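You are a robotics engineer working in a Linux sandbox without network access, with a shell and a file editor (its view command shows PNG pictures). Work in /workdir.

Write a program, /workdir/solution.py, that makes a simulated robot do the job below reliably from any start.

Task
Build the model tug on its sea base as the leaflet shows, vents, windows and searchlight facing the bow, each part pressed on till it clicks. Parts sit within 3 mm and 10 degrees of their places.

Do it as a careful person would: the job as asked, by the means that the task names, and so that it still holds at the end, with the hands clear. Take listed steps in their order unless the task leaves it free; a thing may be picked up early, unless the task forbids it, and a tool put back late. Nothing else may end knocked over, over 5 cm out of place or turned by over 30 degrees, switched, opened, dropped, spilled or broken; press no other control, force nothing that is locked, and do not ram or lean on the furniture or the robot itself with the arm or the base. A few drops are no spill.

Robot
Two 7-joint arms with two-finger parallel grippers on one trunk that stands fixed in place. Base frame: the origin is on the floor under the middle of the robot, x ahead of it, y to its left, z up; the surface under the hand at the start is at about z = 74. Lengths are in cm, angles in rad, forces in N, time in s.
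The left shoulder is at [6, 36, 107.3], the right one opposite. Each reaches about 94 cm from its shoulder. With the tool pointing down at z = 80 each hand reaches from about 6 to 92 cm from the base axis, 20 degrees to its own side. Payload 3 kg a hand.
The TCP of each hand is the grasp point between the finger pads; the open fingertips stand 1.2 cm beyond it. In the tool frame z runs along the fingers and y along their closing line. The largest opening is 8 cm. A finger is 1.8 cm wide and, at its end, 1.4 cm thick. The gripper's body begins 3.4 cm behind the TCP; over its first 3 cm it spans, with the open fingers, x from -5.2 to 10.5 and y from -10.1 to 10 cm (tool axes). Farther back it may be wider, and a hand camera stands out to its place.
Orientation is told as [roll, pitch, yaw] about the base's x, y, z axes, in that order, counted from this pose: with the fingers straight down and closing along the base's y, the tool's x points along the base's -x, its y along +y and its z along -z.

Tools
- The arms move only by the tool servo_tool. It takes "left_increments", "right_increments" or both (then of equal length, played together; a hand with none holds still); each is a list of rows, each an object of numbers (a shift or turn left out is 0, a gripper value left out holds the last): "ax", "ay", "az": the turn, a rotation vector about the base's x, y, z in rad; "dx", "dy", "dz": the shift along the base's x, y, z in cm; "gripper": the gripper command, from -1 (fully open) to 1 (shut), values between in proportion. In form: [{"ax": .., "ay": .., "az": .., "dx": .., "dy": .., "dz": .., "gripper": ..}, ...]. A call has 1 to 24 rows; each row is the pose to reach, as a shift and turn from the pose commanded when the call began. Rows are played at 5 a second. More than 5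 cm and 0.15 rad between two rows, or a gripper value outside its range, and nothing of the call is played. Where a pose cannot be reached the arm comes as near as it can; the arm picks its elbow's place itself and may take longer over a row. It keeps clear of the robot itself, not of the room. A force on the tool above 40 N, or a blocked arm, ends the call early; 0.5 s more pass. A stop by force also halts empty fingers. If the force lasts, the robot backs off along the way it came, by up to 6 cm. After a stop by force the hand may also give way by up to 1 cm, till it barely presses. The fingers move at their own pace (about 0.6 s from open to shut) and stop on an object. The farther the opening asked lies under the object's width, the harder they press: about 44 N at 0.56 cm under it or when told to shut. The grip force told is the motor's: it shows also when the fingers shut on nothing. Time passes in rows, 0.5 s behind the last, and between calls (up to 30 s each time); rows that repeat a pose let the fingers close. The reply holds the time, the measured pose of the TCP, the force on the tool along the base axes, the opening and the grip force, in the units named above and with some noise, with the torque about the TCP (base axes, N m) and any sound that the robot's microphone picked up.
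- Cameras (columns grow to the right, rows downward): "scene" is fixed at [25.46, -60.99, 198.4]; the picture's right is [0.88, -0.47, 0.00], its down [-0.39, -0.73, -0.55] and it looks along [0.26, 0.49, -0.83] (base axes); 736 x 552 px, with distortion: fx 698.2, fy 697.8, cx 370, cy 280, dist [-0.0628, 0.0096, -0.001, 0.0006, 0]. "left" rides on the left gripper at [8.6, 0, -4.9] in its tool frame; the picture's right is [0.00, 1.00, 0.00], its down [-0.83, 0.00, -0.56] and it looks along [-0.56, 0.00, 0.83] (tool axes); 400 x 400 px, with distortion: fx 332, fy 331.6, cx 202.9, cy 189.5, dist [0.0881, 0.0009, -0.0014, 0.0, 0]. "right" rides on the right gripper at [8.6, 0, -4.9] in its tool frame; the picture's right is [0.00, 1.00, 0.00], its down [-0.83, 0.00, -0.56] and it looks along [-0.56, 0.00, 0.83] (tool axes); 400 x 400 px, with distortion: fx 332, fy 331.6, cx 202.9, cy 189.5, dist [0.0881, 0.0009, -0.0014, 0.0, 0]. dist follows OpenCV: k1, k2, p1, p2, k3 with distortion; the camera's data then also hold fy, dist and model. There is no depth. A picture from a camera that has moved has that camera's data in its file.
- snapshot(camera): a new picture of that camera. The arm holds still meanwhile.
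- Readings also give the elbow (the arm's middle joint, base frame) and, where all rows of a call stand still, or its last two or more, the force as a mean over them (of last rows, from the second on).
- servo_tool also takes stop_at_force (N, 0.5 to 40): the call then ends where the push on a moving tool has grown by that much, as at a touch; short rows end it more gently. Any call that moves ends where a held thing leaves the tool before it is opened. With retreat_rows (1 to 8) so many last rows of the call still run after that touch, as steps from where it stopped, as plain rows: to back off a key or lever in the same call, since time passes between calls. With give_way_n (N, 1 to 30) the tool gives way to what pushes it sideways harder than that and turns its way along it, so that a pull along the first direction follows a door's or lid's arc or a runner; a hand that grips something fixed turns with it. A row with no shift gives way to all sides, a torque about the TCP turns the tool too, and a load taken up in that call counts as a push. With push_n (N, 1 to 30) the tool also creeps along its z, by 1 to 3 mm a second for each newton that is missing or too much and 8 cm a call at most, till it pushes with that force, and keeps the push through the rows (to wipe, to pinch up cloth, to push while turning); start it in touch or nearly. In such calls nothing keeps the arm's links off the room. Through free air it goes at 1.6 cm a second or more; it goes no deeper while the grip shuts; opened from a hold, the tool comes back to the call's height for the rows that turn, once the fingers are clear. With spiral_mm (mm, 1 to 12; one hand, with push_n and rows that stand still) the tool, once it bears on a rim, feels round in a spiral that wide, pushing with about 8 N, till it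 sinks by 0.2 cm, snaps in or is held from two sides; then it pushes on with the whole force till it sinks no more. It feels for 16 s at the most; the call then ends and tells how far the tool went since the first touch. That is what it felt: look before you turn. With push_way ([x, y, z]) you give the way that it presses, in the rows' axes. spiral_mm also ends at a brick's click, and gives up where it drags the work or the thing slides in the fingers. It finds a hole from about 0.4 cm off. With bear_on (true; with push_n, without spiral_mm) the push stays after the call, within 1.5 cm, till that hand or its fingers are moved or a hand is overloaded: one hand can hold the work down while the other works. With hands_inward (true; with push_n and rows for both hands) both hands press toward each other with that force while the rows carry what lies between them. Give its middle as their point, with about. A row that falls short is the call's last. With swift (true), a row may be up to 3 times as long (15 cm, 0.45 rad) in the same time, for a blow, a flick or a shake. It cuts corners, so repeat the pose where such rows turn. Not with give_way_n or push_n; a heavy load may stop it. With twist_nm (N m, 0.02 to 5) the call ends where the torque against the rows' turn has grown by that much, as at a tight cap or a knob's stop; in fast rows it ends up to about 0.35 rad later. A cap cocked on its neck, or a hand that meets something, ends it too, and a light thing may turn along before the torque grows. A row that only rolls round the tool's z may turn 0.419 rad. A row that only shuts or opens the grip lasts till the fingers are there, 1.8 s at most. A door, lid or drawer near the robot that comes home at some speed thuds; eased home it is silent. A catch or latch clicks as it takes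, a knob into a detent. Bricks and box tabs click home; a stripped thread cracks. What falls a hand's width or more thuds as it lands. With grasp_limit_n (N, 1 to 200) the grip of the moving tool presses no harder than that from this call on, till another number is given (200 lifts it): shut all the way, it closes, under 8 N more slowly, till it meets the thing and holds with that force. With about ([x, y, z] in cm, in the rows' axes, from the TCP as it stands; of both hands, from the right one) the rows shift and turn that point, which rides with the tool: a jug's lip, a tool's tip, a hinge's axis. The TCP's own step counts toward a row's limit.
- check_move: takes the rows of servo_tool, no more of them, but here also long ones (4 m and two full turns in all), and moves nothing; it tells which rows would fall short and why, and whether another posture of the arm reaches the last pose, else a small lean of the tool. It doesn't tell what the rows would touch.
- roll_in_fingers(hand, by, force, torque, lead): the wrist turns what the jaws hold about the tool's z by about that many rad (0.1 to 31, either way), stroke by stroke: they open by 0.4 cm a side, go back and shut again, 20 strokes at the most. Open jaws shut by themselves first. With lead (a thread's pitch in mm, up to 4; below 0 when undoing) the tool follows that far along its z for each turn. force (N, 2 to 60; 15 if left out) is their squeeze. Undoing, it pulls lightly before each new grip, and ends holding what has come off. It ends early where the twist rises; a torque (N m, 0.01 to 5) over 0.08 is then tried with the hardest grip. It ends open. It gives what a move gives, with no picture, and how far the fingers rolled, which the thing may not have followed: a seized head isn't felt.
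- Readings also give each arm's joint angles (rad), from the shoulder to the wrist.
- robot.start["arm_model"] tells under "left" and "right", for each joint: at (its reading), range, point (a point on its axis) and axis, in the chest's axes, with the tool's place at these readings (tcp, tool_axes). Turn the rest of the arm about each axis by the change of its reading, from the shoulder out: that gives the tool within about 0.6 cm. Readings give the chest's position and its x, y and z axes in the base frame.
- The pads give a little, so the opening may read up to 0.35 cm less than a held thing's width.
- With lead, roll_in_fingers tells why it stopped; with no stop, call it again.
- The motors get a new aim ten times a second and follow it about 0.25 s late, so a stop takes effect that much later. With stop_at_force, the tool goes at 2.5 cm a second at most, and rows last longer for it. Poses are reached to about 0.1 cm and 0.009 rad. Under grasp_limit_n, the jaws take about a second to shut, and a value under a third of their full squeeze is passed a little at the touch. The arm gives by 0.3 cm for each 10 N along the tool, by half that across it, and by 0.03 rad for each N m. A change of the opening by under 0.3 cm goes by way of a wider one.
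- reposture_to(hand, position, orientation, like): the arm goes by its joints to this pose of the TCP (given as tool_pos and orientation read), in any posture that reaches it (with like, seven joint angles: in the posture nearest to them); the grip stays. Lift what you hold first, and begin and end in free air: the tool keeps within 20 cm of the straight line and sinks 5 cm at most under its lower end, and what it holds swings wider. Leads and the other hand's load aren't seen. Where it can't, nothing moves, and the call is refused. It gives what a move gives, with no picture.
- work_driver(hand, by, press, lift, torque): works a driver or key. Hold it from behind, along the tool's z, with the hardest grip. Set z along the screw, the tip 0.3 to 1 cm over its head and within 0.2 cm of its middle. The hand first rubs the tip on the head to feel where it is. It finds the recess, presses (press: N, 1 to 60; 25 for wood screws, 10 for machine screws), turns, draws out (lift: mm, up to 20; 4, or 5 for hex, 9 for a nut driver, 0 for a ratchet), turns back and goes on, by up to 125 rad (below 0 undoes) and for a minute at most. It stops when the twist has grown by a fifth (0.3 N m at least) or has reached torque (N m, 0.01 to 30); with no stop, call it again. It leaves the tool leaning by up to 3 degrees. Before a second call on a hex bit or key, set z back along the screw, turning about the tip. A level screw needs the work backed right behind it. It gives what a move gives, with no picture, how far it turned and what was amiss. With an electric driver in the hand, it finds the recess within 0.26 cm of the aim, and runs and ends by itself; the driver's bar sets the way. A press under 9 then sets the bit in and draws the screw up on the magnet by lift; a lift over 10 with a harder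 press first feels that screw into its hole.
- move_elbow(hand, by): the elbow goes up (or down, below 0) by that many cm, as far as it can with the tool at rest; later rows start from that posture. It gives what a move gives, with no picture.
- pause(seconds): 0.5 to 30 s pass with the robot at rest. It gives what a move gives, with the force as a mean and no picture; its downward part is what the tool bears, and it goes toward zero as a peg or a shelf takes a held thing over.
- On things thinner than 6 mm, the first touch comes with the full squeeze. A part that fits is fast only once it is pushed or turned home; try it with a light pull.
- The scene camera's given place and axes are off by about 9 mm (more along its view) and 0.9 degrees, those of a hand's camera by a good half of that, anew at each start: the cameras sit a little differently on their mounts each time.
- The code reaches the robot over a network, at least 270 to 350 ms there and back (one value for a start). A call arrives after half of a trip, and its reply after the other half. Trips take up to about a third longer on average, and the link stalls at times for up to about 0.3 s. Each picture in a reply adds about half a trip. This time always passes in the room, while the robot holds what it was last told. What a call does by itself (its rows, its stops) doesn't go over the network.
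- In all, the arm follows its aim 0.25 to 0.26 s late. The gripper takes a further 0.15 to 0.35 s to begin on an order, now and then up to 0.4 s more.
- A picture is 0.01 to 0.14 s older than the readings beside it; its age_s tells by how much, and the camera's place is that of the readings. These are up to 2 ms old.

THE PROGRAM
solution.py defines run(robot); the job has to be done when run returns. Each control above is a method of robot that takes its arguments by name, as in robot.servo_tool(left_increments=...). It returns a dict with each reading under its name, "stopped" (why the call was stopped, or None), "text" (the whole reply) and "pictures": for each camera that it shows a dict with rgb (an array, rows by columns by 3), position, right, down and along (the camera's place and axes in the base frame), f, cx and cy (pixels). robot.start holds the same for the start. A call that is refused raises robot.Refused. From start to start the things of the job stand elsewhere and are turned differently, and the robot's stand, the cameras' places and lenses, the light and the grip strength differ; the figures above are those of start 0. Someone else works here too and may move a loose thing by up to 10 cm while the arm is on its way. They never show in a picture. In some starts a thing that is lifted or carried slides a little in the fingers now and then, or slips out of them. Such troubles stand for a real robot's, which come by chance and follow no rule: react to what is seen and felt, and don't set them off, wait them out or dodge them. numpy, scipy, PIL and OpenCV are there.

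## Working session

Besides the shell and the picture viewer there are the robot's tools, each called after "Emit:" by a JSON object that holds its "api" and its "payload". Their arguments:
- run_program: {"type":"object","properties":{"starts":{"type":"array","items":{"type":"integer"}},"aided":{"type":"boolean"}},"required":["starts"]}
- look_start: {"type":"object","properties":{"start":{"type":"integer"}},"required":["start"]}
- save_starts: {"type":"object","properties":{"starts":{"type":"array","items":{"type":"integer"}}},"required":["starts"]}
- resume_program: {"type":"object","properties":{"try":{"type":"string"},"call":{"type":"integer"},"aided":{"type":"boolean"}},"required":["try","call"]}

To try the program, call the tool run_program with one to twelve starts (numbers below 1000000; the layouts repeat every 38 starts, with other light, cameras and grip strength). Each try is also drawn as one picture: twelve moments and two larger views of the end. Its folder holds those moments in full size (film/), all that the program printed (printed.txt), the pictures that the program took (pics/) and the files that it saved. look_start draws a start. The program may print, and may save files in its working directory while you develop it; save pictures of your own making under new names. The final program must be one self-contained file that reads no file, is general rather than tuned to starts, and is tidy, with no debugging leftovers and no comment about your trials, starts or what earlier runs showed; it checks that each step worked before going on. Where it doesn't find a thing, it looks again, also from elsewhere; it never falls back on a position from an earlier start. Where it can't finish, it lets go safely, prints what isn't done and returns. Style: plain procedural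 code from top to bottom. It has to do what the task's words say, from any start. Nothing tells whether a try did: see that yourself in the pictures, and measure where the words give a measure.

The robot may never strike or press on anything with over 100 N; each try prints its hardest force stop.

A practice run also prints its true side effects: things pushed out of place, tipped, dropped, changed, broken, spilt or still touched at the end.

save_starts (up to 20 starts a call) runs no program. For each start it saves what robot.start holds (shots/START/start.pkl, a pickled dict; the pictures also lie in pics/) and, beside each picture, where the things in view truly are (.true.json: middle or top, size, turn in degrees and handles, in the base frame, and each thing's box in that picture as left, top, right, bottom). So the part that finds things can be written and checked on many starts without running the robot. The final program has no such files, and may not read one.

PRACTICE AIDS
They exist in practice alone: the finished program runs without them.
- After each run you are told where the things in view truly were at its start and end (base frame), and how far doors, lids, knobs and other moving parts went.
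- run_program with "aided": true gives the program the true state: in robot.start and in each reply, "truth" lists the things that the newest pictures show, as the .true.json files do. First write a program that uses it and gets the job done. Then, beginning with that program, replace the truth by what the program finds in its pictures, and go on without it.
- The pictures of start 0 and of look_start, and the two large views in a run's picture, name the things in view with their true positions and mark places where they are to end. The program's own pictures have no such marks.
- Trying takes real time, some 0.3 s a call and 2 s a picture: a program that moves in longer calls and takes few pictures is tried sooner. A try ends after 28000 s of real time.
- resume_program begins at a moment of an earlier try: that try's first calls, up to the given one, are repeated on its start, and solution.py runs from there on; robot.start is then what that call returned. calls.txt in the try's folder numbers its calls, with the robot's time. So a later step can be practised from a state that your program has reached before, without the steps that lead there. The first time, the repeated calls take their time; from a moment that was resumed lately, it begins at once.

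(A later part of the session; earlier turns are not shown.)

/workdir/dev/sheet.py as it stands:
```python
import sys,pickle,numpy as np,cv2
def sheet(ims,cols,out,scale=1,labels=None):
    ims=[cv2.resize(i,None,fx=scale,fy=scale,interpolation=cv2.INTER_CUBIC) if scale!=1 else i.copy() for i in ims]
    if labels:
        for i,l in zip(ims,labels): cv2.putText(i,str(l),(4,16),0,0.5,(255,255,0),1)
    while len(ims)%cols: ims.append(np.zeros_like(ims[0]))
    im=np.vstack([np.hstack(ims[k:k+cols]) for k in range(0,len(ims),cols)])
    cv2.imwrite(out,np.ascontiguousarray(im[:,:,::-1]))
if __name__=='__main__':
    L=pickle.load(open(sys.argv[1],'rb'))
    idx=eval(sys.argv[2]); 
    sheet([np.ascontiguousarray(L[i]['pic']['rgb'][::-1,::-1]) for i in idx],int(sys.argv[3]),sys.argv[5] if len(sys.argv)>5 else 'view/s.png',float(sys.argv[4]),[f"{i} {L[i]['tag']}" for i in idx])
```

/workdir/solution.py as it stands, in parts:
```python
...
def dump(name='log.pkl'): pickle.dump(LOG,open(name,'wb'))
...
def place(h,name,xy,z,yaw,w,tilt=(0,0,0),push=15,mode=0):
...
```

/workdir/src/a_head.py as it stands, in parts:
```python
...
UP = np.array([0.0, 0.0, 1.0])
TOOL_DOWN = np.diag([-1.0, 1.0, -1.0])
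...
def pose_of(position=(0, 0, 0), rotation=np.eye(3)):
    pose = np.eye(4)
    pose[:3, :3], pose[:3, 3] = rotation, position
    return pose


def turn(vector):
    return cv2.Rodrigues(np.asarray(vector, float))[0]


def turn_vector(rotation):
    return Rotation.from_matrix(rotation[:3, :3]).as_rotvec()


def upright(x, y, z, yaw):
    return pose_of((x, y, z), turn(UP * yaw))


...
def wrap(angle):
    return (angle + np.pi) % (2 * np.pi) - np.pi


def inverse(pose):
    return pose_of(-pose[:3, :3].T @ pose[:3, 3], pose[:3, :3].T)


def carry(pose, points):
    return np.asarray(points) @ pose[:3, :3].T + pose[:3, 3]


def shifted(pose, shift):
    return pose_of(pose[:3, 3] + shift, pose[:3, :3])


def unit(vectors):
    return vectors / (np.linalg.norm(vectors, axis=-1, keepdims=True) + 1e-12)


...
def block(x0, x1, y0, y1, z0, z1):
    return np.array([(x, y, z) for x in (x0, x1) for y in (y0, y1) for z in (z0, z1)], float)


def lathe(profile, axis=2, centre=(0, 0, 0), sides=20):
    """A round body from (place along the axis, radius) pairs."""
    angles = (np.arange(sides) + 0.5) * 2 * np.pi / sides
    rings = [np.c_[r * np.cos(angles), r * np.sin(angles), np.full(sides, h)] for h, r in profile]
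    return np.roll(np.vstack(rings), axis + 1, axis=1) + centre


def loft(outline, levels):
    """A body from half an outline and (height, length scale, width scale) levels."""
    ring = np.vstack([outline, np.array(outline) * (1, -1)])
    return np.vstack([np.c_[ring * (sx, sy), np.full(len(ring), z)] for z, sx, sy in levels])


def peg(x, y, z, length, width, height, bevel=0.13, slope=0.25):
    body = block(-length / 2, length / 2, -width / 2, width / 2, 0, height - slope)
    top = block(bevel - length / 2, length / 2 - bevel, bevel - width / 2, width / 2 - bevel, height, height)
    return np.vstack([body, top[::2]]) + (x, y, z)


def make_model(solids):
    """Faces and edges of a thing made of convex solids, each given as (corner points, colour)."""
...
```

View /workdir/view/s.png

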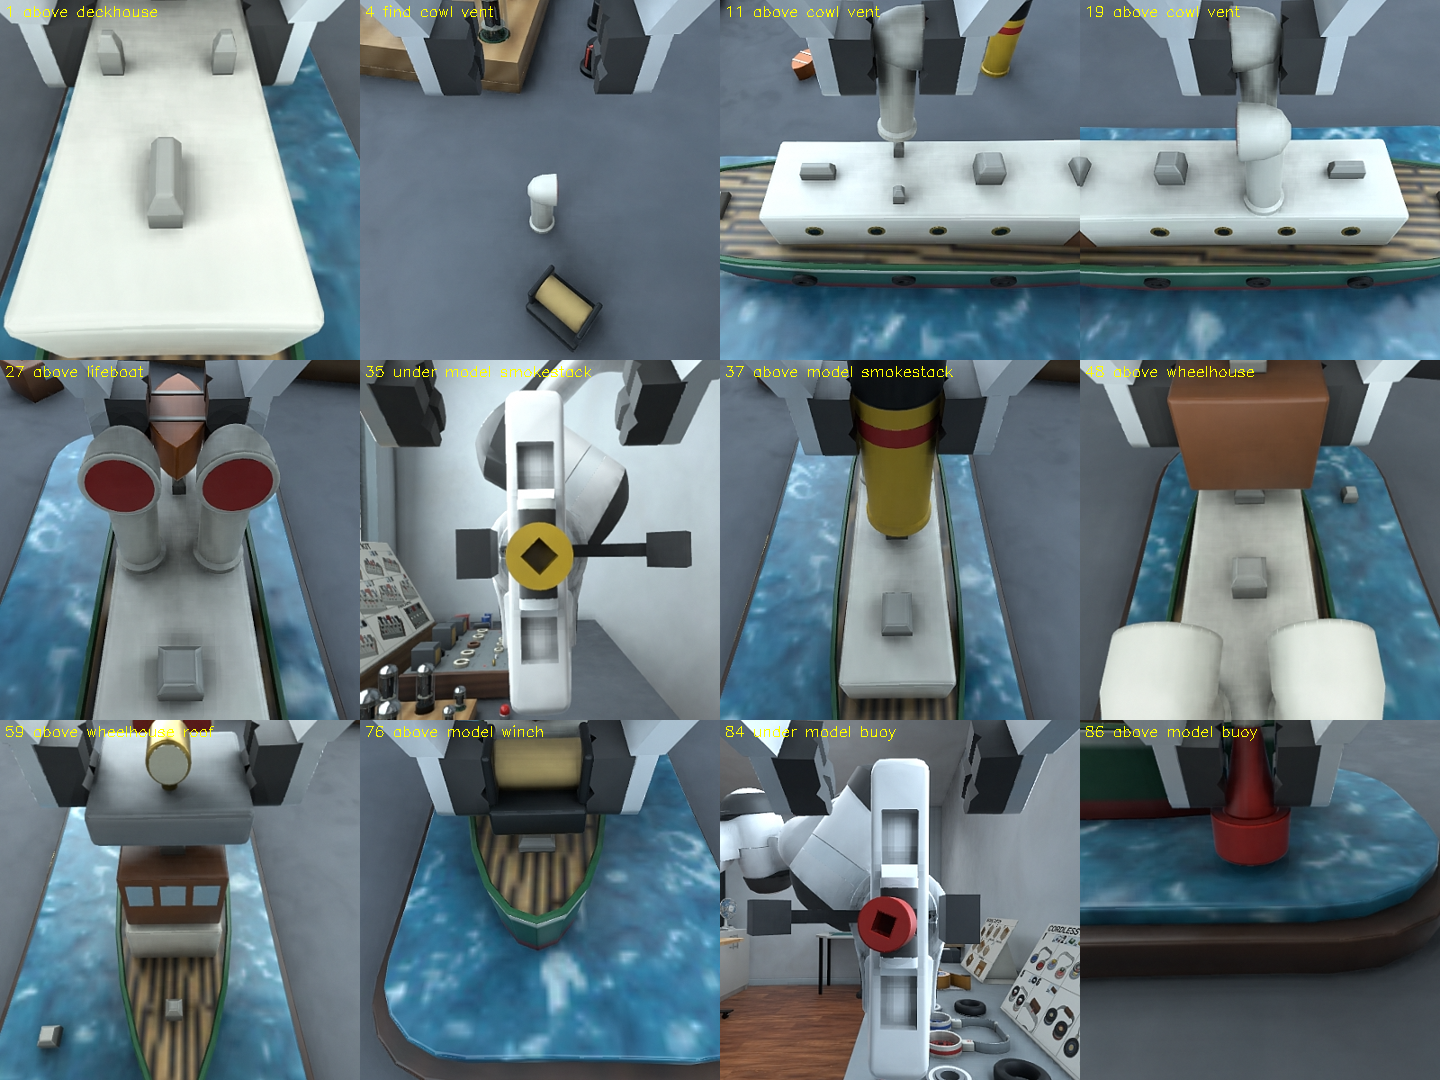

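```bash
cd /workdir && cat > src/b_parts.py <<'E'


# ---------------------------------------------------------------- the kit
# A part's origin is the middle of its underside and its x points to the bow. Colours are multiples of the table's.

WHITE, GREY, BLACK = (2.5, 2.35, 2.0), (1.7, 1.65, 1.5), (0.45, 0.45, 0.45)
BRASS, WOOD, DARK_WOOD = (1.9, 1.5, 0.6), (1.55, 1.0, 0.6), (0.85, 0.65, 0.55)
RED, YELLOW, GLASS = (1.6, 0.45, 0.4), (2.3, 1.75, 0.4), (1.9, 2.2, 2.2)
UNKNOWN = (np.nan, np.nan, np.nan)

SEA_OUTLINE = [(-15.86, 3.7), (-15.42, 5.15), (-14.3, 6.19), (-12.94, 6.65), (11.08, 6.65), (12.73, 6.36),
               (14.63, 5.09), (15.61, 3.26), (15.84, 1.67)]
HULL_OUTLINE = [(-12.95, 0), (-12.5, 0.8), (-11.7, 1.45), (-10, 2.1), (-8, 2.5), (-5, 2.72), (0, 2.78), (3, 2.7),
                (5.5, 2.5), (8, 2.03), (10.5, 1.17), (12.95, 0)]
BOAT_OUTLINE = [(-1.73, 0), (-1.2, 0.47), (-0.6, 0.75), (0, 0.8), (0.6, 0.75), (1.2, 0.47), (1.73, 0)]

SOLIDS = {
    "base": [(loft(SEA_OUTLINE, [(0, 1.038, 1.086), (1.73, 1.038, 1.086)]), DARK_WOOD),
             (loft(SEA_OUTLINE, [(1.73, 1, 1), (2.4, 1, 1)]), (0.9, 1.5, 1.7)),
             (block(-3.5, 3.5, -7.3, -7, 0.34, 1.5), BRASS),
             (peg(-5, 1.2, 2.4, 4.0, 1.38, 0.9), GREY), (peg(5.5, 1.2, 2.4, 1.16, 1.38, 0.9), GREY),
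             (peg(9.2, -4.3, 2.4, 0.78, 0.78, 0.7), GREY)],
    "hull": [(loft(HULL_OUTLINE, [(0, 0.95, 0.92), (0.74, 0.962, 0.94)]), (0.9, 0.3, 0.25)),
             (loft(HULL_OUTLINE, [(0.74, 0.962, 0.94), (2.5, 0.992, 0.987)]), (0.4, 0.75, 0.45)),
             (loft(HULL_OUTLINE, [(2.5, 0.992, 0.987), (3.0, 1, 1)]), (0.7, 1.15, 0.75)),
             (loft(HULL_OUTLINE, [(2.9, 0.97, 0.9), (3.01, 0.97, 0.9)]), (1.7, 1.35, 1.0)),
             (peg(-9.8, 0, 3, 0.84, 1.26, 0.5), GREY), (peg(-3.5, 0, 3, 2.85, 1.25, 0.7), GREY),
             (peg(4.2, 0, 3, 1.03, 1.25, 0.7), GREY), (peg(9.1, 0, 3, 0.62, 0.62, 0.9), GREY)],
    "deckhouse": [(block(-6.85, 6.85, -1.77, 1.77, 0, 2.2), WHITE), (block(4, 5, -1.79, 1.79, 0.12, 1.86), WOOD),
                  *[(lathe([(-1.79, 0.33), (1.79, 0.33)], 1, (x, 0, 1.25), 10), BLACK) for x in (-5.2, -3, -0.8, 1.4)],
                  (peg(-5.1, 0, 2.2, 1.18, 0.43, 0.55), GREY), (peg(1, 0, 2.2, 0.89, 0.89, 0.87), GREY),
                  *[(peg(-2.2, y, 2.2, 0.39, 0.39, 0.68), GREY) for y in (-1.05, 1.05)],
                  (peg(4.7, 0, 2.2, 1.37, 0.98, 0.57), GREY)],
    "vent": [(lathe([(0, 0.69), (0.18, 0.69)]), WHITE), (lathe([(0.18, 0.56), (3.09, 0.56)]), WHITE),
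             (lathe([(-0.66, 0.19), (-0.4, 0.55), (0, 0.71), (0.66, 0.75)], 0, (0, 0, 3.09)), WHITE),
             (lathe([(0.56, 0.63), (0.68, 0.63)], 0, (0, 0, 3.09)), RED)],
    "lifeboat": [(loft(BOAT_OUTLINE, [(0, 0.82, 0.86), (1.29, 1, 1)]), (2.3, 1.25, 0.5)),
                 *[(block(x - 0.07, x + 0.07, -0.75, 0.75, 1.25, 1.33), WHITE) for x in (-0.6, 0.6)]],
    "smokestack": [(lathe([(0, 1.24), (0.3, 1.24)]), YELLOW), (lathe([(0.3, 1.1), (4.6, 1.1)]), YELLOW),
                   (lathe([(3.58, 1.12), (4.09, 1.12)]), RED), (lathe([(4.6, 1.13), (5.83, 1.13)]), BLACK)],
    "wheelhouse": [(block(-1.57, 1.57, -1.67, 1.67, 0, 2.6), (1.5, 0.9, 0.6)),
                   (block(0.1, 1.3, -1.69, 1.69, 1.29, 2.3), GLASS),
                   *[(block(1.4, 1.59, y - 0.4, y + 0.4, 1.29, 2.3), GLASS) for y in (-1.05, 0, 1.05)],
                   (peg(0, 0, 2.6, 1.18, 0.77, 0.52), GREY)],
    "roof": [(block(-1.9, 1.9, -1.96, 1.96, 0, 0.92), (1.55, 1.6, 1.55)),
             (lathe([(0.92, 0.15), (1.76, 0.15)], 2, (0.8, 0, 0), 8), BRASS),
             (lathe([(0.31, 0.49), (1.28, 0.49)], 0, (0, 0, 1.76)), BRASS),
             (lathe([(1.28, 0.38), (1.33, 0.38)], 0, (0, 0, 1.76)), WHITE)],
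    "mast": [(block(-0.73, 0.73, -0.73, 0.73, 0, 1.73), WOOD), (lathe([(1.73, 0.36), (9.19, 0.23)], sides=12), WOOD),
             (lathe([(9.19, 0.29), (9.7, 0.29)], sides=12), BRASS),
             (lathe([(-1.71, 0.155), (1.71, 0.155)], 1, (0, 0, 7.38), 8), WOOD)],
    "winch": [(block(-0.99, 0.99, -1.28, 1.28, 0, 0.74), BLACK),
              *[(block(-0.78, 0.78, y * 1.07, y * 1.29, 0.74, 2.05), BLACK) for y in (-1, 1)],
              (lathe([(-1.07, 0.59), (1.07, 0.59)], 1, (0, 0, 1.42)), (2.0, 1.65, 0.95))],
    "buoy": [(lathe([(0, 1.15), (1.2, 1.15)]), RED), (lathe([(1.2, 0.8), (3.19, 0.27)]), RED),
             (lathe([(3.19, 0.39), (3.77, 0.39)], sides=12), WHITE)],
    "leaflet": [(block(0, 20, -21, 21, 0, 4), DARK_WOOD),
                (np.array([(x, y, z) for x, z in ((0.3, 4), (19.6, 30.5), (19.6, 4)) for y in (-21, 21)]), WHITE)],
}
MODELS = {kind: make_model(solids) for kind, solids in SOLIDS.items()}

# The leaflet's steps: the part's name, its kind and its seat in the sea base's frame.
STEPS = [("hull", "hull", (0, 1.2, 2.4)),
         ("deckhouse", "deckhouse", (0, 1.2, 5.4)),
         ("port vent", "vent", (-2.2, 2.25, 7.6)),
         ("starboard vent", "vent", (-2.2, 0.15, 7.6)),
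         ("lifeboat", "lifeboat", (-5.1, 1.2, 7.6)),
         ("smokestack", "smokestack", (1, 1.2, 7.6)),
         ("wheelhouse", "wheelhouse", (5, 1.2, 7.6)),
         ("roof", "roof", (5, 1.2, 10.2)),
         ("mast", "mast", (9.1, 1.2, 5.4)),
         ("winch", "winch", (-9.8, 1.2, 5.4)),
         ("buoy", "buoy", (9.2, -4.3, 2.4))]
# How many turns of a part fit its peg alike. The round ones have a square socket underneath.
SYMMETRY = {"lifeboat": 2, "mast": 2, "winch": 2, "smokestack": 4, "buoy": 4}
ROUND = ("smokestack", "buoy")
E
cat > src/c_arm.py <<'E'


# ---------------------------------------------------------------- the arms

HANDS = ("left", "right")
SIDE = {"left": 1, "right": -1}
OTHER = {"left": "right", "right": "left"}
ARM_LENGTH, WRIST_BACK, WRIST_OFFSET = 71.9, 20.7, 8.8
ROW_SHIFT, ROW_TURN = 4.5, 0.135

rig = {}     # the robot, its last readings, the hand cameras' mounts and the sounds heard


def tool_at(position, yaw, lean=(0, 0, 0)):
    """A tool pose: fingers down, turned by yaw, then leant by a turn about the room's axes."""
    return pose_of(position, turn(lean) @ turn(UP * yaw) @ TOOL_DOWN)


def tool_pose(hand):
    reading = rig["reading"]
    rotation = Rotation.from_euler("xyz", reading[f"{hand}_orientation"]).as_matrix()
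    return pose_of(reading[f"{hand}_tool_pos"], rotation @ TOOL_DOWN)


def opening(hand):
    return rig["reading"][f"{hand}_gripper_width"]


def note(reply):
    """Keeps a reply's readings and sounds."""
    rig["reading"].update({key: value for key, value in reply.items() if key.startswith(HANDS)})
    for line in reply["text"].splitlines():
        if line.startswith("heard"):
            rig["heard"] += [word.strip(",.") for word in line.split()[1:]]
    return reply


def shoulder(hand):
    return np.add(rig["start"]["chest position"], rig["start"]["arm_model"][hand]["point"][1])


def wrist_window(hand, position):
    """The middle and half width of the tool yaws that the last joint allows at a place."""
    arm = rig["start"]["arm_model"][hand]
    way = position - shoulder(hand)
    low, high = arm["range"][6]
    return np.arctan2(way[1], way[0]) + np.sign(arm["axis"][6][2]) * (low + high) / 2, (high - low) / 2


def coordinates(hand, pose):
    """A tool pose as position, yaw (counted the way that the wrist has to turn) and lean."""
    rotation = pose[:3, :3] @ TOOL_DOWN
    middle, _ = wrist_window(hand, pose[:3, 3])
    yaw = np.arctan2(rotation[1, 0] - rotation[0, 1], rotation[0, 0] + rotation[1, 1])
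    return np.r_[pose[:3, 3], middle + wrap(yaw - middle), turn_vector(rotation @ turn(-UP * yaw))]


def reach_to_spare(hand, pose):
    """How far (cm) a tool pose lies inside the arm's reach; a wrist near its stop counts as well."""
    along = pose[:3, 2]
    way = pose[:3, 3] - WRIST_BACK * along - shoulder(hand)
    stretch = np.hypot(way @ along, np.linalg.norm(way - (way @ along) * along) - WRIST_OFFSET)
    middle, half = wrist_window(hand, pose[:3, 3])
    return min(ARM_LENGTH - stretch, 10 * (half - 0.25 - abs(coordinates(hand, pose)[3] - middle)),
               SIDE[hand] * pose[1, 3] + 26)


def path_through(hand, poses, pace=1.0):
    """The poses of the rows that lead through the given ones, gently at both ends."""
    points = np.array([coordinates(hand, pose) for pose in poses])
    steps = np.diff(points, axis=0)
    lengths = np.maximum(np.linalg.norm(steps[:, :3], axis=1) / ROW_SHIFT,
                         (np.abs(steps[:, 3]) + np.linalg.norm(steps[:, 4:], axis=1)) / ROW_TURN)
    marks = np.r_[0, np.cumsum(lengths + 1e-6)]
    speeds = np.r_[0.5, np.ones(max(0, int(np.ceil(marks[-1] / pace - 1.15)))), 0.5, 0.15]
    places = np.cumsum(speeds) / speeds.sum() * marks[-1]
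    rows = np.array([np.interp(places, marks, column) for column in points.T]).T
    return [tool_at(row[:3], row[3], row[4:]) for row in rows]


def rows_from(origin, poses, width=None):
    names = ("dx", "dy", "dz", "ax", "ay", "az")
    grip = {} if width is None else {"gripper": float(np.clip(1 - width / 4, -1, 1))}
    return [dict(zip(names, map(float, np.r_[pose[:3, 3] - origin[:3, 3],
                                             turn_vector(pose[:3, :3] @ origin[:3, :3].T)])), **grip) for pose in poses]


def servo(hand, rows, **options):
    return note(rig["robot"].servo_tool(**{f"{hand}_increments": rows}, **options))


def move(hand, *poses, width=None, pace=1.0, **options):
    """Moves the tool through the poses and lets it settle. Tells whether it got there."""
    origin = tool_pose(hand)
    path = path_through(hand, [origin, *poses], pace) + [poses[-1]] * 2
    for first in range(0, len(path), 24):
        stretch = path[first:first + 24]
        if servo(hand, rows_from(origin, stretch, width), **options)["stopped"]:
            return False
        origin = stretch[-1]
    return np.linalg.norm(tool_pose(hand)[:3, 3] - origin[:3, 3]) < 1


def set_opening(hand, width, **options):
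    servo(hand, rows_from(np.eye(4), [np.eye(4)] * 2, width), **options)


def hand_boxes(width):
    """The fingers, the gripper's body, its camera and the wrist, as (low, high) corners in the tool frame."""
    fingers = [((-x, side * width / 2, z0), (x, side * (width / 2 + thick), z1)) for side in (-1, 1)
               for x, thick, z0, z1 in ((0.9, 1.45, -0.3, 1.2), (1.0, 2.0, -1.6, -0.3), (1.05, 2.7, -3.4, -1.6))]
    body = [((-2.0, -10.2, -6), (2.0, 10.2, -3.4)), ((-3.2, -10.4, -12), (3.2, 10.4, -6)),
            ((-5.3, -2.2, -9), (0, 2.2, -4.6)), ((0, -0.8, -9), (8, 0.8, -5)), ((6.6, -1.8, -8), (10.6, 1.8, -3.0)),
            ((-6, -6, -28), (6, 6, -10))]
    return np.sort(np.array(fingers + body, float), axis=1)
E
cat > src/d_see.py <<'E'


# ---------------------------------------------------------------- the hand cameras

def camera_frame(picture):
    u, _, vt = np.linalg.svd(np.array([picture["right"], picture["down"], picture["along"]], float).T)
    return pose_of(picture["position"], u @ vt)


def view_of(hand, picture):
    frame = camera_frame(picture)
    lens = np.array([[picture["f"], 0, picture["cx"]], [0, picture["fy"], picture["cy"]], [0, 0, 1]], float)
    return dict(hand=hand, rgb=np.asarray(picture["rgb"])[..., :3], frame=frame, lens=lens, width=opening(hand),
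                dist=np.array(picture["dist"], float), tool=frame @ inverse(rig["mount"][hand]))


def take_view(hand):
    return view_of(hand, rig["robot"].snapshot(camera=hand)["pictures"][hand])


def camera_of(view):
    return view["frame"] @ rig["trim"][view["hand"]]


def project(view, points):
    """The pixels of points in the room; what lies far off the camera's axis lands outside the picture."""
    local = carry(inverse(camera_of(view)), points)
    x, y = (np.clip(local[..., i] / np.maximum(local[..., 2], 0.01), -1, 1) for i in (0, 1))
    k1, k2, p1, p2, k3 = view["dist"]
    r = x * x + y * y
    gain = 1 + r * (k1 + r * (k2 + r * k3))
    bent = np.stack([x * gain + 2 * p1 * x * y + p2 * (r + 2 * x * x),
                     y * gain + 2 * p2 * x * y + p1 * (r + 2 * y * y)], -1)
    return bent * view["lens"].diagonal()[:2] + view["lens"][:2, 2]


def rays_through(view, pixels):
    flat = cv2.undistortPoints(np.reshape(pixels, (-1, 1, 2)).astype(float), view["lens"], view["dist"])[:, 0]
    return unit(np.c_[flat, np.ones(len(flat))] @ camera_of(view)[:3, :3].T)


def on_plane(view, pixels, z):
    origin, rays = camera_of(view)[:3, 3], rays_through(view, pixels)
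    return origin + rays * ((z - origin[2]) / np.minimum(rays[:, 2], -0.01))[:, None]


def inside(view, pixels, border=0):
    return ((pixels >= border) & (pixels <= np.array(view["rgb"].shape[1::-1]) - 1 - border)).all(-1)


def aimed_at(hand, target, distance, yaw, pitch=0.0):
    """The tool pose that puts a point in the middle of the hand's picture; pitch makes the view steeper."""
    pose = tool_at((0, 0, 0), yaw, turn(UP * yaw) @ (0, pitch, 0))
    return shifted(pose, target - carry(pose @ rig["mount"][hand], (0, 0, distance)))
E
cat > dev/s1.py <<'E'


def begin(robot):
    rig.update(robot=robot, start=robot.start, reading={}, heard=[], mount={}, trim={hand: np.eye(4) for hand in HANDS})
    note(robot.start)
    for hand in HANDS:
        rig["mount"][hand] = inverse(tool_pose(hand)) @ camera_frame(robot.start["pictures"][hand])

import pickle, time
LOG = []
def snap(hand, tag):
    r = rig["robot"].snapshot(camera=hand)
    v = view_of(hand, r["pictures"][hand]); v["tag"] = tag; v["truth"] = r.get("truth"); v["q"] = rig["reading"][f"{hand}_joint angles"]; v["told"] = tool_pose(hand)
    LOG.append(v); return v
def park(hand):
    move(hand, tool_at((38, SIDE[hand] * 44, 105), -SIDE[hand] * 0.9))
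def run(robot):
    begin(robot); t0 = time.time()
    try:
        for hand in HANDS:
            v = view_of(hand, robot.start["pictures"][hand]); v["tag"] = "start"; v["truth"] = robot.start["truth"]; LOG.append(v)
        park("right")
        for hand in HANDS:
            s = SIDE[hand]
            for x, y, yaw in ((43, 22, 0), (52, 8, 0.8), (70, 8, 0.1), (70, 32, -0.1), (60, 38, -1.2)):
                ok = move(hand, tool_at((x, s * y, 103), s * yaw)); snap(hand, "survey")
                if not ok: print("short", hand, x, y)
            T = {(t["name"], tuple(np.round(np.array(t["centre"][:2]) / 3))): t for v in LOG for t in v["truth"]}
            b = [t for t in T.values() if t["name"] == "model sea base"][0]
            mid, _ = wrist_window(hand, np.array(b["centre"]))
            for d in (-1, 0, 1):
                p = aimed_at(hand, np.array(b["centre"]), 28, mid + s * d * 1.9, 0.15 * abs(d))
                ok = move(hand, p); snap(hand, "base")
                if not ok: print("short base", hand, d, reach_to_spare(hand, p))
            names = ("model hull", "deckhouse", "wheelhouse", "wheelhouse roof", "cowl vent", "model smokestack", "lifeboat", "model winch", "model mast", "model buoy")
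            for t in sorted([t for t in T.values() if t["name"] in names and (t["centre"][1] > 0) == (s > 0)], key=lambda t: t["centre"][1]):
                c = np.array(t["centre"]); way = c - shoulder(hand)
                p = aimed_at(hand, c, 27, np.arctan2(way[1], way[0]) + np.random.uniform(-0.4, 0.4), -0.1)
                ok = move(hand, p); snap(hand, "near " + t["name"])
                if not ok: print("short near", hand, t["name"], reach_to_spare(hand, p))
            park(hand)
    finally:
        pickle.dump(dict(log=LOG, start={k: v for k, v in robot.start.items() if k != "pictures"}, mount=rig["mount"]), open("log.pkl", "wb"))
        print("wall", t0 % 10000, time.time() % 10000)
E
cat src/a_head.py src/b_parts.py src/c_arm.py src/d_see.py dev/s1.py > solution.py
python3 - <<'E'
import pickle,numpy as np
exec(open('solution.py').read())
class R: start=pickle.load(open('shots/3/start.pkl','rb'))
begin(R)
np.set_printoptions(precision=3,suppress=True)
for h in HANDS:
    print(rig['mount'][h], shoulder(h), np.degrees(wrist_window(h,np.array([60,SIDE[h]*36,80]))), reach_to_spare(h,tool_at((85.8,SIDE[h]*36,76),0)))
    P=path_through(h,[tool_pose(h),tool_at((38,SIDE[h]*44,105),-SIDE[h]*3.2,(0.3,0,0))]); print(len(P),[round(coordinates(h,p)[3],2) for p in P])
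    print(aimed_at(h,np.array([60,0,75]),27,0,0.2))
E
```

```text
[[ 0.    -0.828 -0.561  8.59 ]
 [ 1.     0.001 -0.001  0.03 ]
 [ 0.001 -0.561  0.828 -4.88 ]
 [ 0.     0.     0.     1.   ]] [  5.99  36.   107.32] [-45. 164.] 0.10024721491026867
28 [np.float64(-0.06), np.float64(-0.18), np.float64(-0.31), np.float64(-0.43), np.float64(-0.55), np.float64(-0.67), np.float64(-0.8), np.float64(-0.92), np.float64(-1.04), np.float64(-1.16), np.float64(-1.28), np.float64(-1.41), np.float64(-1.53), np.float64(-1.65), np.float64(-1.77), np.float64(-1.9), np.float64(-2.02), np.float64(-2.14), np.float64(-2.26), np.float64(-2.39), np.float64(-2.51), np.float64(-2.63), np.float64(-2.75), np.float64(-2.88), np.float64(-3.0), np.float64(-3.12), np.float64(-3.18), np.float64(-3.2)]
[[-0.98   0.    -0.199 57.041]
 [ 0.     1.     0.    -0.014]
 [ 0.199  0.    -0.98  93.424]
 [ 0.     0.     0.     1.   ]]
[[ 0.    -0.828 -0.561  8.52 ]
 [ 1.     0.001 -0.     0.   ]
 [ 0.001 -0.561  0.828 -4.87 ]
 [ 0.     0.     0.     1.   ]] [  5.99 -36.   107.32] [ 45. 164.] 0.10024721491026867
28 [np.float64(0.06), np.float64(0.18), np.float64(0.31), np.float64(0.43), np.float64(0.55), np.float64(0.67), np.float64(0.8), np.float64(0.92), np.float64(1.04), np.float64(1.16), np.float64(1.28), np.float64(1.41), np.float64(1.53), np.float64(1.65), np.float64(1.77), np.float64(1.9), np.float64(2.02), np.float64(2.14), np.float64(2.26), np.float64(2.39), np.float64(2.51), np.float64(2.63), np.float64(2.75), np.float64(2.88), np.float64(3.0), np.float64(3.12), np.float64(3.18), np.float64(3.2)]
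[[-0.98   0.    -0.199 56.978]
 [ 0.     1.     0.     0.009]
 [ 0.199  0.    -0.98  93.449]
 [ 0.     0.     0.     1.   ]]
```

Emit:
{"api": "run_program", "payload": {"starts": [0,3,5,8,11,16], "aided": true}}

```text
start 0: the program ran to its end; ended at 115 s after 57 calls; force stops 0; side effects: none; picture: runs/009_start0/film.png
truly, at the start (base frame, cm): model sea base middle [59.3, 6.7, 75.6], turned -13.0 degrees; model hull middle [82.4, 12.9, 76.0], turned -93.0 degrees; deckhouse middle [70.9, 30.2, 75.5], turned -115.0 degrees; wheelhouse middle [52.8, 26.0, 75.5], turned 103.0 degrees; wheelhouse roof middle [58.8, 38.4, 75.1], turned -99.0 degrees; cowl vent middle [83.3, -20.6, 75.9], turned 55.0 degrees; cowl vent middle [42.4, -17.0, 75.9], turned -164.0 degrees; model smokestack middle [88.4, -25.1, 76.9], turned -112.0 degrees; lifeboat middle [75.5, -17.0, 74.6], turned -104.0 degrees; model winch middle [66.3, -15.8, 75.0], turned 32.0 degrees; model mast middle [71.3, -10.1, 78.8], turned -147.0 degrees; model buoy middle [90.8, 40.2, 75.9], turned -47.0 degrees; pointer knob middle [61.2, -35.0, 75.0], turned -55.0 degrees; small green-based valve middle [69.1, -34.1, 77.5], turned -110.0 degrees; pointer knob middle [61.2, -41.6, 75.0], turned -115.0 degrees; small green-based valve middle [69.1, -40.5, 77.5], turned -60.0 degrees
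truly, at the end (base frame, cm): model sea base middle [59.3, 6.7, 75.6], turned -13.0 degrees; model hull middle [82.4, 12.9, 76.0], turned -93.0 degrees; deckhouse middle [70.9, 30.2, 75.5], turned -115.0 degrees; wheelhouse middle [52.8, 26.0, 75.5], turned 103.0 degrees; wheelhouse roof middle [58.8, 38.4, 75.1], turned -99.0 degrees; cowl vent middle [83.3, -20.6, 75.9], turned 55.0 degrees; cowl vent middle [42.4, -17.0, 75.9], turned -164.0 degrees; model smokestack middle [88.4, -25.1, 76.9], turned -112.0 degrees; lifeboat middle [75.5, -17.0, 74.6], turned -104.0 degrees; model winch middle [66.3, -15.8, 75.0], turned 32.0 degrees; model mast middle [71.3, -10.1, 78.8], turned -147.0 degrees; model buoy middle [90.8, 40.2, 75.9], turned -47.0 degrees; red speaker capsule middle [53.8, 55.0, 74.8], turned -90.0 degrees; pilot lens middle [61.2, -47.8, 75.1], turned 90.0 degrees; pointer knob middle [61.2, -41.6, 75.0], turned -115.0 degrees; pointer knob middle [61.2, -35.0, 75.0], turned -55.0 degrees
wall 1271.6597616672516 1380.9451868534088

start 3: the program ran to its end; ended at 114 s after 57 calls; force stops 0; side effects: none; picture: runs/009_start3/film.png
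truly, at the start (base frame, cm): model sea base middle [66.9, -9.1, 75.6], turned -87.0 degrees; model hull middle [80.1, -14.1, 76.0], turned -90.0 degrees; deckhouse middle [84.7, 21.4, 75.5], turned -45.0 degrees; wheelhouse middle [53.8, 24.2, 75.5], turned 48.0 degrees; wheelhouse roof middle [53.0, -12.5, 75.1], turned 105.0 degrees; cowl vent middle [50.4, -5.0, 75.9], turned 163.0 degrees; cowl vent middle [54.2, -18.8, 75.9], turned 87.0 degrees; model smokestack middle [50.8, -36.0, 76.9], turned -127.0 degrees; lifeboat middle [88.8, -39.1, 74.6], turned -172.0 degrees; model winch middle [69.1, -40.9, 75.0], turned -77.0 degrees; model mast middle [59.6, -42.4, 78.8], turned -38.0 degrees; model buoy middle [77.9, 7.1, 75.9], turned -93.0 degrees; baffle ring middle [64.0, 36.0, 74.8], turned -90.0 degrees; red speaker capsule middle [53.8, 35.0, 74.8], turned -90.0 degrees; small green-based valve middle [69.1, -54.1, 77.5], turned -110.0 degrees; pointer knob middle [61.2, -55.0, 75.0], turned -55.0 degrees
truly, at the end (base frame, cm): model sea base middle [66.9, -9.1, 75.6], turned -87.0 degrees; model hull middle [80.1, -14.1, 76.0], turned -90.0 degrees; deckhouse middle [84.7, 21.4, 75.5], turned -45.0 degrees; wheelhouse middle [53.8, 24.2, 75.5], turned 48.0 degrees; wheelhouse roof middle [53.0, -12.5, 75.1], turned 105.0 degrees; cowl vent middle [50.4, -5.0, 75.9], turned 163.0 degrees; cowl vent middle [54.2, -18.8, 75.9], turned 87.0 degrees; model smokestack middle [50.8, -36.0, 76.9], turned -127.0 degrees; lifeboat middle [88.8, -39.1, 74.6], turned -172.0 degrees; model winch middle [69.1, -40.9, 75.0], turned -77.0 degrees; model mast middle [59.6, -42.4, 78.8], turned -38.0 degrees; model buoy middle [77.9, 7.1, 75.9], turned -93.0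 degrees; red speaker capsule middle [53.8, 35.0, 74.8], turned -90.0 degrees; pointer knob middle [61.2, -55.0, 75.0], turned -55.0 degrees; baffle ring middle [64.0, 36.0, 74.8], turned -90.0 degrees; small green-based valve middle [69.1, -54.1, 77.5], turned -110.0 degrees
wall 1272.0055561065674 1378.815001487732

start 5: the program ran to its end; ended at 108 s after 57 calls; force stops 0; side effects: none; picture: runs/009_start5/film.png
truly, at the start (base frame, cm): model sea base middle [55.3, 3.5, 75.6], turned 5.0 degrees; model hull middle [78.5, 4.1, 76.0], turned 98.0 degrees; deckhouse middle [81.2, 34.1, 75.5], turned -70.0 degrees; wheelhouse middle [55.1, 28.4, 75.5], turned 78.0 degrees; wheelhouse roof middle [67.4, 28.2, 75.1], turned 117.0 degrees; cowl vent middle [74.8, -24.9, 75.9], turned -32.0 degrees; cowl vent middle [66.3, -10.0, 75.9], turned -69.0 degrees; model smokestack middle [64.3, -16.8, 76.9], turned -9.0 degrees; lifeboat middle [66.6, 17.6, 74.6], turned 100.0 degrees; model winch middle [81.4, -21.3, 75.0], turned -145.0 degrees; model mast middle [86.3, -24.7, 78.8], turned 152.0 degrees; model buoy middle [73.9, 29.4, 75.9], turned 130.0 degrees; pointer knob middle [61.2, -35.0, 75.0], turned -55.0 degrees; small green-based valve middle [69.1, -34.1, 77.5], turned -110.0 degrees; pointer knob middle [61.2, -41.6, 75.0], turned -115.0 degrees; black-based power valve middle [75.1, -34.1, 79.6], turned -125.0 degrees
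truly, at the end (base frame, cm): model sea base middle [55.3, 3.5, 75.6], turned 5.0 degrees; model hull middle [78.5, 4.1, 76.0], turned 98.0 degrees; deckhouse middle [81.2, 34.1, 75.5], turned -70.0 degrees; wheelhouse middle [55.1, 28.4, 75.5], turned 78.0 degrees; wheelhouse roof middle [67.4, 28.2, 75.1], turned 117.0 degrees; cowl vent middle [74.8, -24.9, 75.9], turned -32.0 degrees; cowl vent middle [66.3, -10.0, 75.9], turned -69.0 degrees; model smokestack middle [64.3, -16.8, 76.9], turned -9.0 degrees; lifeboat middle [66.6, 17.6, 74.6], turned 100.0 degrees; model winch middle [81.4, -21.3, 75.0], turned -145.0 degrees; model mast middle [86.3, -24.7, 78.8], turned 152.0 degrees; model buoy middle [73.9, 29.4, 75.9], turned 130.0 degrees; pointer knob middle [61.2, -41.6, 75.0], turned -115.0 degrees; pilot lens middle [61.2, -47.8, 75.1], turned 90.0 degrees; pointer knob middle [61.2, -35.0, 75.0], turned -55.0 degrees; baffle ring middle [64.0, 56.0, 74.8], turned -90.0 degrees
wall 1271.1658835411072 1375.9521222114563

start 8: the program ran to its end; ended at 115 s after 57 calls; force stops 0; side effects: none; picture: runs/009_start8/film.png
truly, at the start (base frame, cm): model sea base middle [67.6, 5.9, 75.6], turned -90.0 degrees; model hull middle [81.9, 0.7, 76.0], turned -95.0 degrees; deckhouse middle [89.1, 31.5, 75.5], turned -143.0 degrees; wheelhouse middle [43.4, 16.7, 75.5], turned -35.0 degrees; wheelhouse roof middle [75.9, 28.8, 75.1], turned 10.0 degrees; cowl vent middle [76.6, -17.7, 75.9], turned 108.0 degrees; cowl vent middle [44.2, -2.3, 75.9], turned -92.0 degrees; model smokestack middle [71.2, -17.6, 76.9], turned 133.0 degrees; lifeboat middle [52.9, -5.3, 74.6], turned 141.0 degrees; model winch middle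 [85.4, -21.4, 75.0], turned 117.0 degrees; model mast middle [54.1, -20.0, 78.8], turned 62.0 degrees; model buoy middle [83.8, 21.9, 75.9], turned -135.0 degrees; pointer knob middle [61.2, -40.0, 75.0], turned -55.0 degrees; small green-based valve middle [69.1, -39.1, 77.5], turned -110.0 degrees; black-based power valve middle [75.1, -39.1, 79.6], turned -125.0 degrees; baffle ring middle [64.0, 51.0, 74.8], turned -90.0 degrees
truly, at the end (base frame, cm): model sea base middle [67.6, 5.9, 75.6], turned -90.0 degrees; model hull middle [81.9, 0.7, 76.0], turned -95.0 degrees; deckhouse middle [89.1, 31.5, 75.5], turned -143.0 degrees; wheelhouse middle [43.4, 16.7, 75.5], turned -35.0 degrees; wheelhouse roof middle [75.9, 28.8, 75.1], turned 10.0 degrees; cowl vent middle [76.6, -17.7, 75.9], turned 108.0 degrees; cowl vent middle [44.2, -2.3, 75.9], turned -92.0 degrees; model smokestack middle [71.2, -17.6, 76.9], turned 133.0 degrees; lifeboat middle [52.9, -5.3, 74.6], turned 141.0 degrees; model winch middle [85.4, -21.4, 75.0], turned 117.0 degrees; model mast middle [54.1, -20.0, 78.8], turned 62.0 degrees; model buoy middle [83.8, 21.9, 75.9], turned -135.0 degrees; red speaker capsule middle [53.8, 50.0, 74.8], turned -90.0 degrees; pointer knob middle [61.2, -46.6, 75.0], turned -115.0 degrees; pointer knob middle [61.2, -40.0, 75.0], turned -55.0 degrees; pilot lens middle [61.2, -52.8, 75.1], turned 90.0 degrees
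wall 1292.2487134933472 1399.8566064834595

start 11: the program ran to its end; ended at 116 s after 57 calls; force stops 0; side effects: none; picture: runs/009_start11/film.png
truly, at the start (base frame, cm): model sea base middle [62.2, 3.0, 75.6], turned -90.0 degrees; model hull middle [77.2, 3.5, 76.0], turned 92.0 degrees; deckhouse middle [72.7, 28.6, 75.5], turned -15.0 degrees; wheelhouse middle [47.2, 12.7, 75.5], turned -38.0 degrees; wheelhouse roof middle [49.6, 27.2, 75.1], turned 46.0 degrees; cowl vent middle [66.5, -33.2, 75.9], turned 147.0 degrees; cowl vent middle [48.6, 7.7, 75.9], turned 135.0 degrees; model smokestack middle [78.8, -13.3, 76.9], turned 119.0 degrees; lifeboat middle [49.5, -5.9, 74.6], turned -24.0 degrees; model winch middle [61.7, -18.3, 75.0], turned 103.0 degrees; model mast middle [57.4, -24.4, 78.8], turned 33.0 degrees; model buoy middle [56.6, 25.0, 75.9], turned -73.0 degrees; black-based power valve middle [70.1, -39.1, 79.6], turned -125.0 degrees; small green-based valve middle [64.1, -39.1, 77.5], turned -110.0 degrees; black-based power valve middle [76.5, -39.1, 79.6], turned -65.0 degrees; pointer knob middle [56.2, -40.0, 75.0], turned -55.0 degrees
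truly, at the end (base frame, cm): model sea base middle [62.2, 3.0, 75.6], turned -90.0 degrees; model hull middle [77.2, 3.5, 76.0], turned 92.0 degrees; deckhouse middle [72.7, 28.6, 75.5], turned -15.0 degrees; wheelhouse middle [47.2, 12.7, 75.5], turned -38.0 degrees; wheelhouse roof middle [49.6, 27.2, 75.1], turned 46.0 degrees; cowl vent middle [66.5, -33.2, 75.9], turned 147.0 degrees; cowl vent middle [48.6, 7.7, 75.9], turned 135.0 degrees; model smokestack middle [78.8, -13.3, 76.9], turned 119.0 degrees; lifeboat middle [49.5, -5.9, 74.6], turned -24.0 degrees; model winch middle [61.7, -18.3, 75.0], turned 103.0 degrees; model mast middle [57.4, -24.4, 78.8], turned 33.0 degrees; model buoy middle [56.6, 25.0, 75.9], turned -73.0 degrees; red speaker capsule middle [48.8, 50.0, 74.8], turned -90.0 degrees; pointer knob middle [56.2, -46.6, 75.0], turned -115.0 degrees; pointer knob middle [56.2, -40.0, 75.0], turned -55.0 degrees; radio module middle [48.5, 58.5, 74.6], turned -110.0 degrees
wall 1271.4415118694305 1380.3262145519257

start 16: the program ran to its end; ended at 110 s after 57 calls; force stops 0; side effects: none; picture: runs/009_start16/film.png
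truly, at the start (base frame, cm): model sea base middle [62.3, 7.4, 75.6], turned -84.0 degrees; model hull middle [78.5, 7.7, 76.0], turned -87.0 degrees; deckhouse middle [78.2, 39.2, 75.5], turned 119.0 degrees; wheelhouse middle [77.7, 25.1, 75.5], turned -42.0 degrees; wheelhouse roof middle [56.7, 33.8, 75.1], turned 104.0 degrees; cowl vent middle [66.2, -18.8, 75.9], turned 155.0 degrees; cowl vent middle [68.6, -27.2, 75.9], turned -130.0 degrees; model smokestack middle [44.0, -13.0, 76.9], turned 71.0 degrees; lifeboat middle [54.8, -21.2, 74.6], turned -54.0 degrees; model winch middle [48.6, 11.7, 75.0], turned 64.0 degrees; model mast middle [58.8, -14.6, 78.8], turned 20.0 degrees; model buoy middle [68.2, 33.9, 75.9], turned -142.0 degrees; red speaker capsule middle [48.8, 55.0, 74.8], turned -90.0 degrees; baffle ring middle [59.0, 56.0, 74.8], turned -90.0 degrees; small green-based valve middle [64.1, -34.1, 77.5], turned -110.0 degrees; black-based power valve middle [70.1, -34.1, 79.6], turned -125.0 degrees
truly, at the end (base frame, cm): model sea base middle [62.3, 7.4, 75.6], turned -84.0 degrees; model hull middle [78.5, 7.7, 76.0], turned -87.0 degrees; deckhouse middle [78.2, 39.2, 75.5], turned 119.0 degrees; wheelhouse middle [77.7, 25.1, 75.5], turned -42.0 degrees; wheelhouse roof middle [56.7, 33.8, 75.1], turned 104.0 degrees; cowl vent middle [66.2, -18.8, 75.9], turned 155.0 degrees; cowl vent middle [68.6, -27.2, 75.9], turned -130.0 degrees; model smokestack middle [44.0, -13.0, 76.9], turned 71.0 degrees; lifeboat middle [54.8, -21.2, 74.6], turned -54.0 degrees; model winch middle [48.6, 11.7, 75.0], turned 64.0 degrees; model mast middle [58.8, -14.6, 78.8], turned 20.0 degrees; model buoy middle [68.2, 33.9, 75.9], turned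 -142.0 degrees; red speaker capsule middle [48.8, 55.0, 74.8], turned -90.0 degrees; pointer knob middle [56.2, -41.6, 75.0], turned -115.0 degrees; pilot lens middle [56.2, -47.8, 75.1], turned 90.0 degrees; pointer knob middle [56.2, -35.0, 75.0], turned -55.0 degrees
wall 1291.3884885311127 1398.1339075565338
```

```bash
cd /workdir
cat > dev/off.py <<'E'
import pickle,sys,glob,time,os
import numpy as np
np.set_printoptions(precision=3,suppress=True,linewidth=170)
sys.path.insert(0,'/workdir/dev')
from sheet import sheet
for f in sorted(glob.glob('/workdir/src/*.py')): exec(compile(open(f).read(),f,'exec'))
KIND={'model sea base':'base','model hull':'hull','deckhouse':'deckhouse','wheelhouse':'wheelhouse','wheelhouse roof':'roof','cowl vent':'vent','model smokestack':'smokestack','lifeboat':'lifeboat','model winch':'winch','model mast':'mast','model buoy':'buoy'}
def load(path):
    D=pickle.load(open(path,'rb'))
    rig.update(start=D['start'],mount=D['mount'],trim=D.get('trim') or {h:np.eye(4) for h in HANDS},reading=dict(D['start']),heard=[])
    T={}
    for v in D['log']:
        for t in v.get('truth') or []:
            if t['name'] in KIND and not any(k==KIND[t['name']] and np.hypot(*(p[:2,3]-t['centre'][:2]))<1 for k,p in T.values()):
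                T[len(T)]=(KIND[t['name']],upright(*t['centre'][:2],74,np.radians(t['yaw'])))
    return D['log'],list(T.values())
def flip(im): return np.ascontiguousarray(im[::-1,::-1])
E
python3 - <<'E'
exec(open('dev/off.py').read())
L,T=load('runs/009_start8/log.pkl')
sheet([flip(v['rgb']) for v in L if not v['tag'].startswith('near')],6,'view/s.png',0.62,[v['hand']+v['tag'] for v in L if not v['tag'].startswith('near')])
for v in L[2:]:
    d=inverse(v['told'])@v['tool']; print(v['tag'][:8],d[:3,3],turn_vector(d),np.array(v['q']))
E
```

```text
survey [ 0.021 -0.021  0.051] [-0.  0.  0.] [ 0.201 -0.422  0.157  2.611  0.079  0.949  0.298]
survey [ 0.01  -0.034  0.005] [ 0.     0.001 -0.   ] [ 0.175  0.026  0.377  2.154 -0.014  0.965  1.361]
survey [ 0.007  0.008 -0.014] [-0. -0. -0.] [ 0.133  0.524  0.353  1.471 -0.182  1.178  0.613]
survey [ 0.018 -0.027  0.001] [-0.    -0.001  0.002] [-0.185  0.326  0.278  1.751 -0.105  1.079  0.026]
survey [0.089 0.017 0.017] [-0.002  0.001  0.001] [-0.349  0.021  0.314  2.152 -0.002  0.969 -1.236]
base [ 0.041 -0.054  0.018] [-0.002  0.002  0.001] [-0.023  0.689  0.581  1.545 -0.543  0.916 -2.402]
base [ 0.064  0.015 -0.02 ] [-0.001 -0.001  0.001] [ 0.068  0.421  0.332  1.873 -0.175  0.867 -0.752]
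base [ 0.014 -0.008  0.009] [-0.     0.     0.002] [0.393 0.517 0.108 1.658 0.101 1.03  1.093]
near mod [0.057 0.028 0.006] [-0.001 -0.001  0.001] [ 0.284  0.744  0.201  1.377 -0.168  0.935  0.08 ]
near whe [0.036 0.043 0.024] [-0.002 -0.001  0.001] [ 0.178 -0.389  0.253  2.941  0.274  0.508 -0.651]
near mod [0.028 0.007 0.002] [-0.001  0.001  0.001] [ 0.054  0.585  0.126  1.639 -0.068  0.819 -0.126]
near whe [0.01  0.036 0.023] [-0.001  0.001  0.001] [ 0.113  0.367  0.023  2.019 -0.059  0.66   0.291]
near dec [ 0.023  0.007 -0.01 ] [ 0.  0. -0.] [-0.03   0.726  0.079  1.408 -0.042  0.913 -0.168]
survey [-0.035 -0.009  0.026] [ 0.001 -0.     0.001] [ 0.243 -0.417  0.12   2.613  0.059  0.939  0.318]
survey [-0.001  0.109  0.025] [ 0.    -0.001  0.001] [0.215 0.017 0.33  2.161 0.002 0.965 1.342]
survey [-0.017  0.01  -0.006] [ 0.    -0.     0.001] [ 0.175  0.524  0.311  1.463 -0.173  1.183  0.618]
survey [0.014 0.025 0.008] [0.002 0.001 0.   ] [-0.152  0.325  0.237  1.747 -0.084  1.08   0.009]
survey [ 0.082 -0.07   0.042] [ 0.001  0.002 -0.   ] [-0.311  0.024  0.276  2.157 -0.005  0.958 -1.23 ]
base [0.151 0.079 0.034] [-0.002  0.001 -0.   ] [ 0.246  0.892  0.536  1.173 -0.543  1.068 -2.459]
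base [ 0.091 -0.021  0.021] [ 0.     0.002 -0.001] [ 0.29   0.602  0.286  1.578 -0.194  0.993 -0.754]
base [-0.016  0.041 -0.005] [ 0.     0.001 -0.001] [0.595 0.724 0.038 1.311 0.117 1.168 1.091]
near mod [0.002 0.03  0.049] [ 0.001 -0.001  0.001] [ 0.258  0.672 -0.042  1.51  -0.014  0.874  0.387]
near mod [ 0.022 -0.029  0.015] [0.    0.001 0.   ] [ 0.162 -0.194  0.082  2.655  0.113  0.593 -0.562]
near cow [-0.008  0.04   0.017] [ 0.     0.    -0.001] [ 0.26   0.435  0.052  1.888 -0.098  0.73   0.487]
near mod [-0.02   0.017  0.029] [ 0. -0. -0.] [ 0.258  0.284  0.072  2.091 -0.086  0.679  0.457]
near lif [ 0.033 -0.028  0.017] [-0.     0.001  0.001] [ 0.344  0.019  0.25   2.546 -0.033  0.468  0.115]
near cow [ 0.069 -0.041  0.047] [0.    0.001 0.   ] [ 0.419 -0.14   0.271  2.69   0.133  0.494 -0.375]
```

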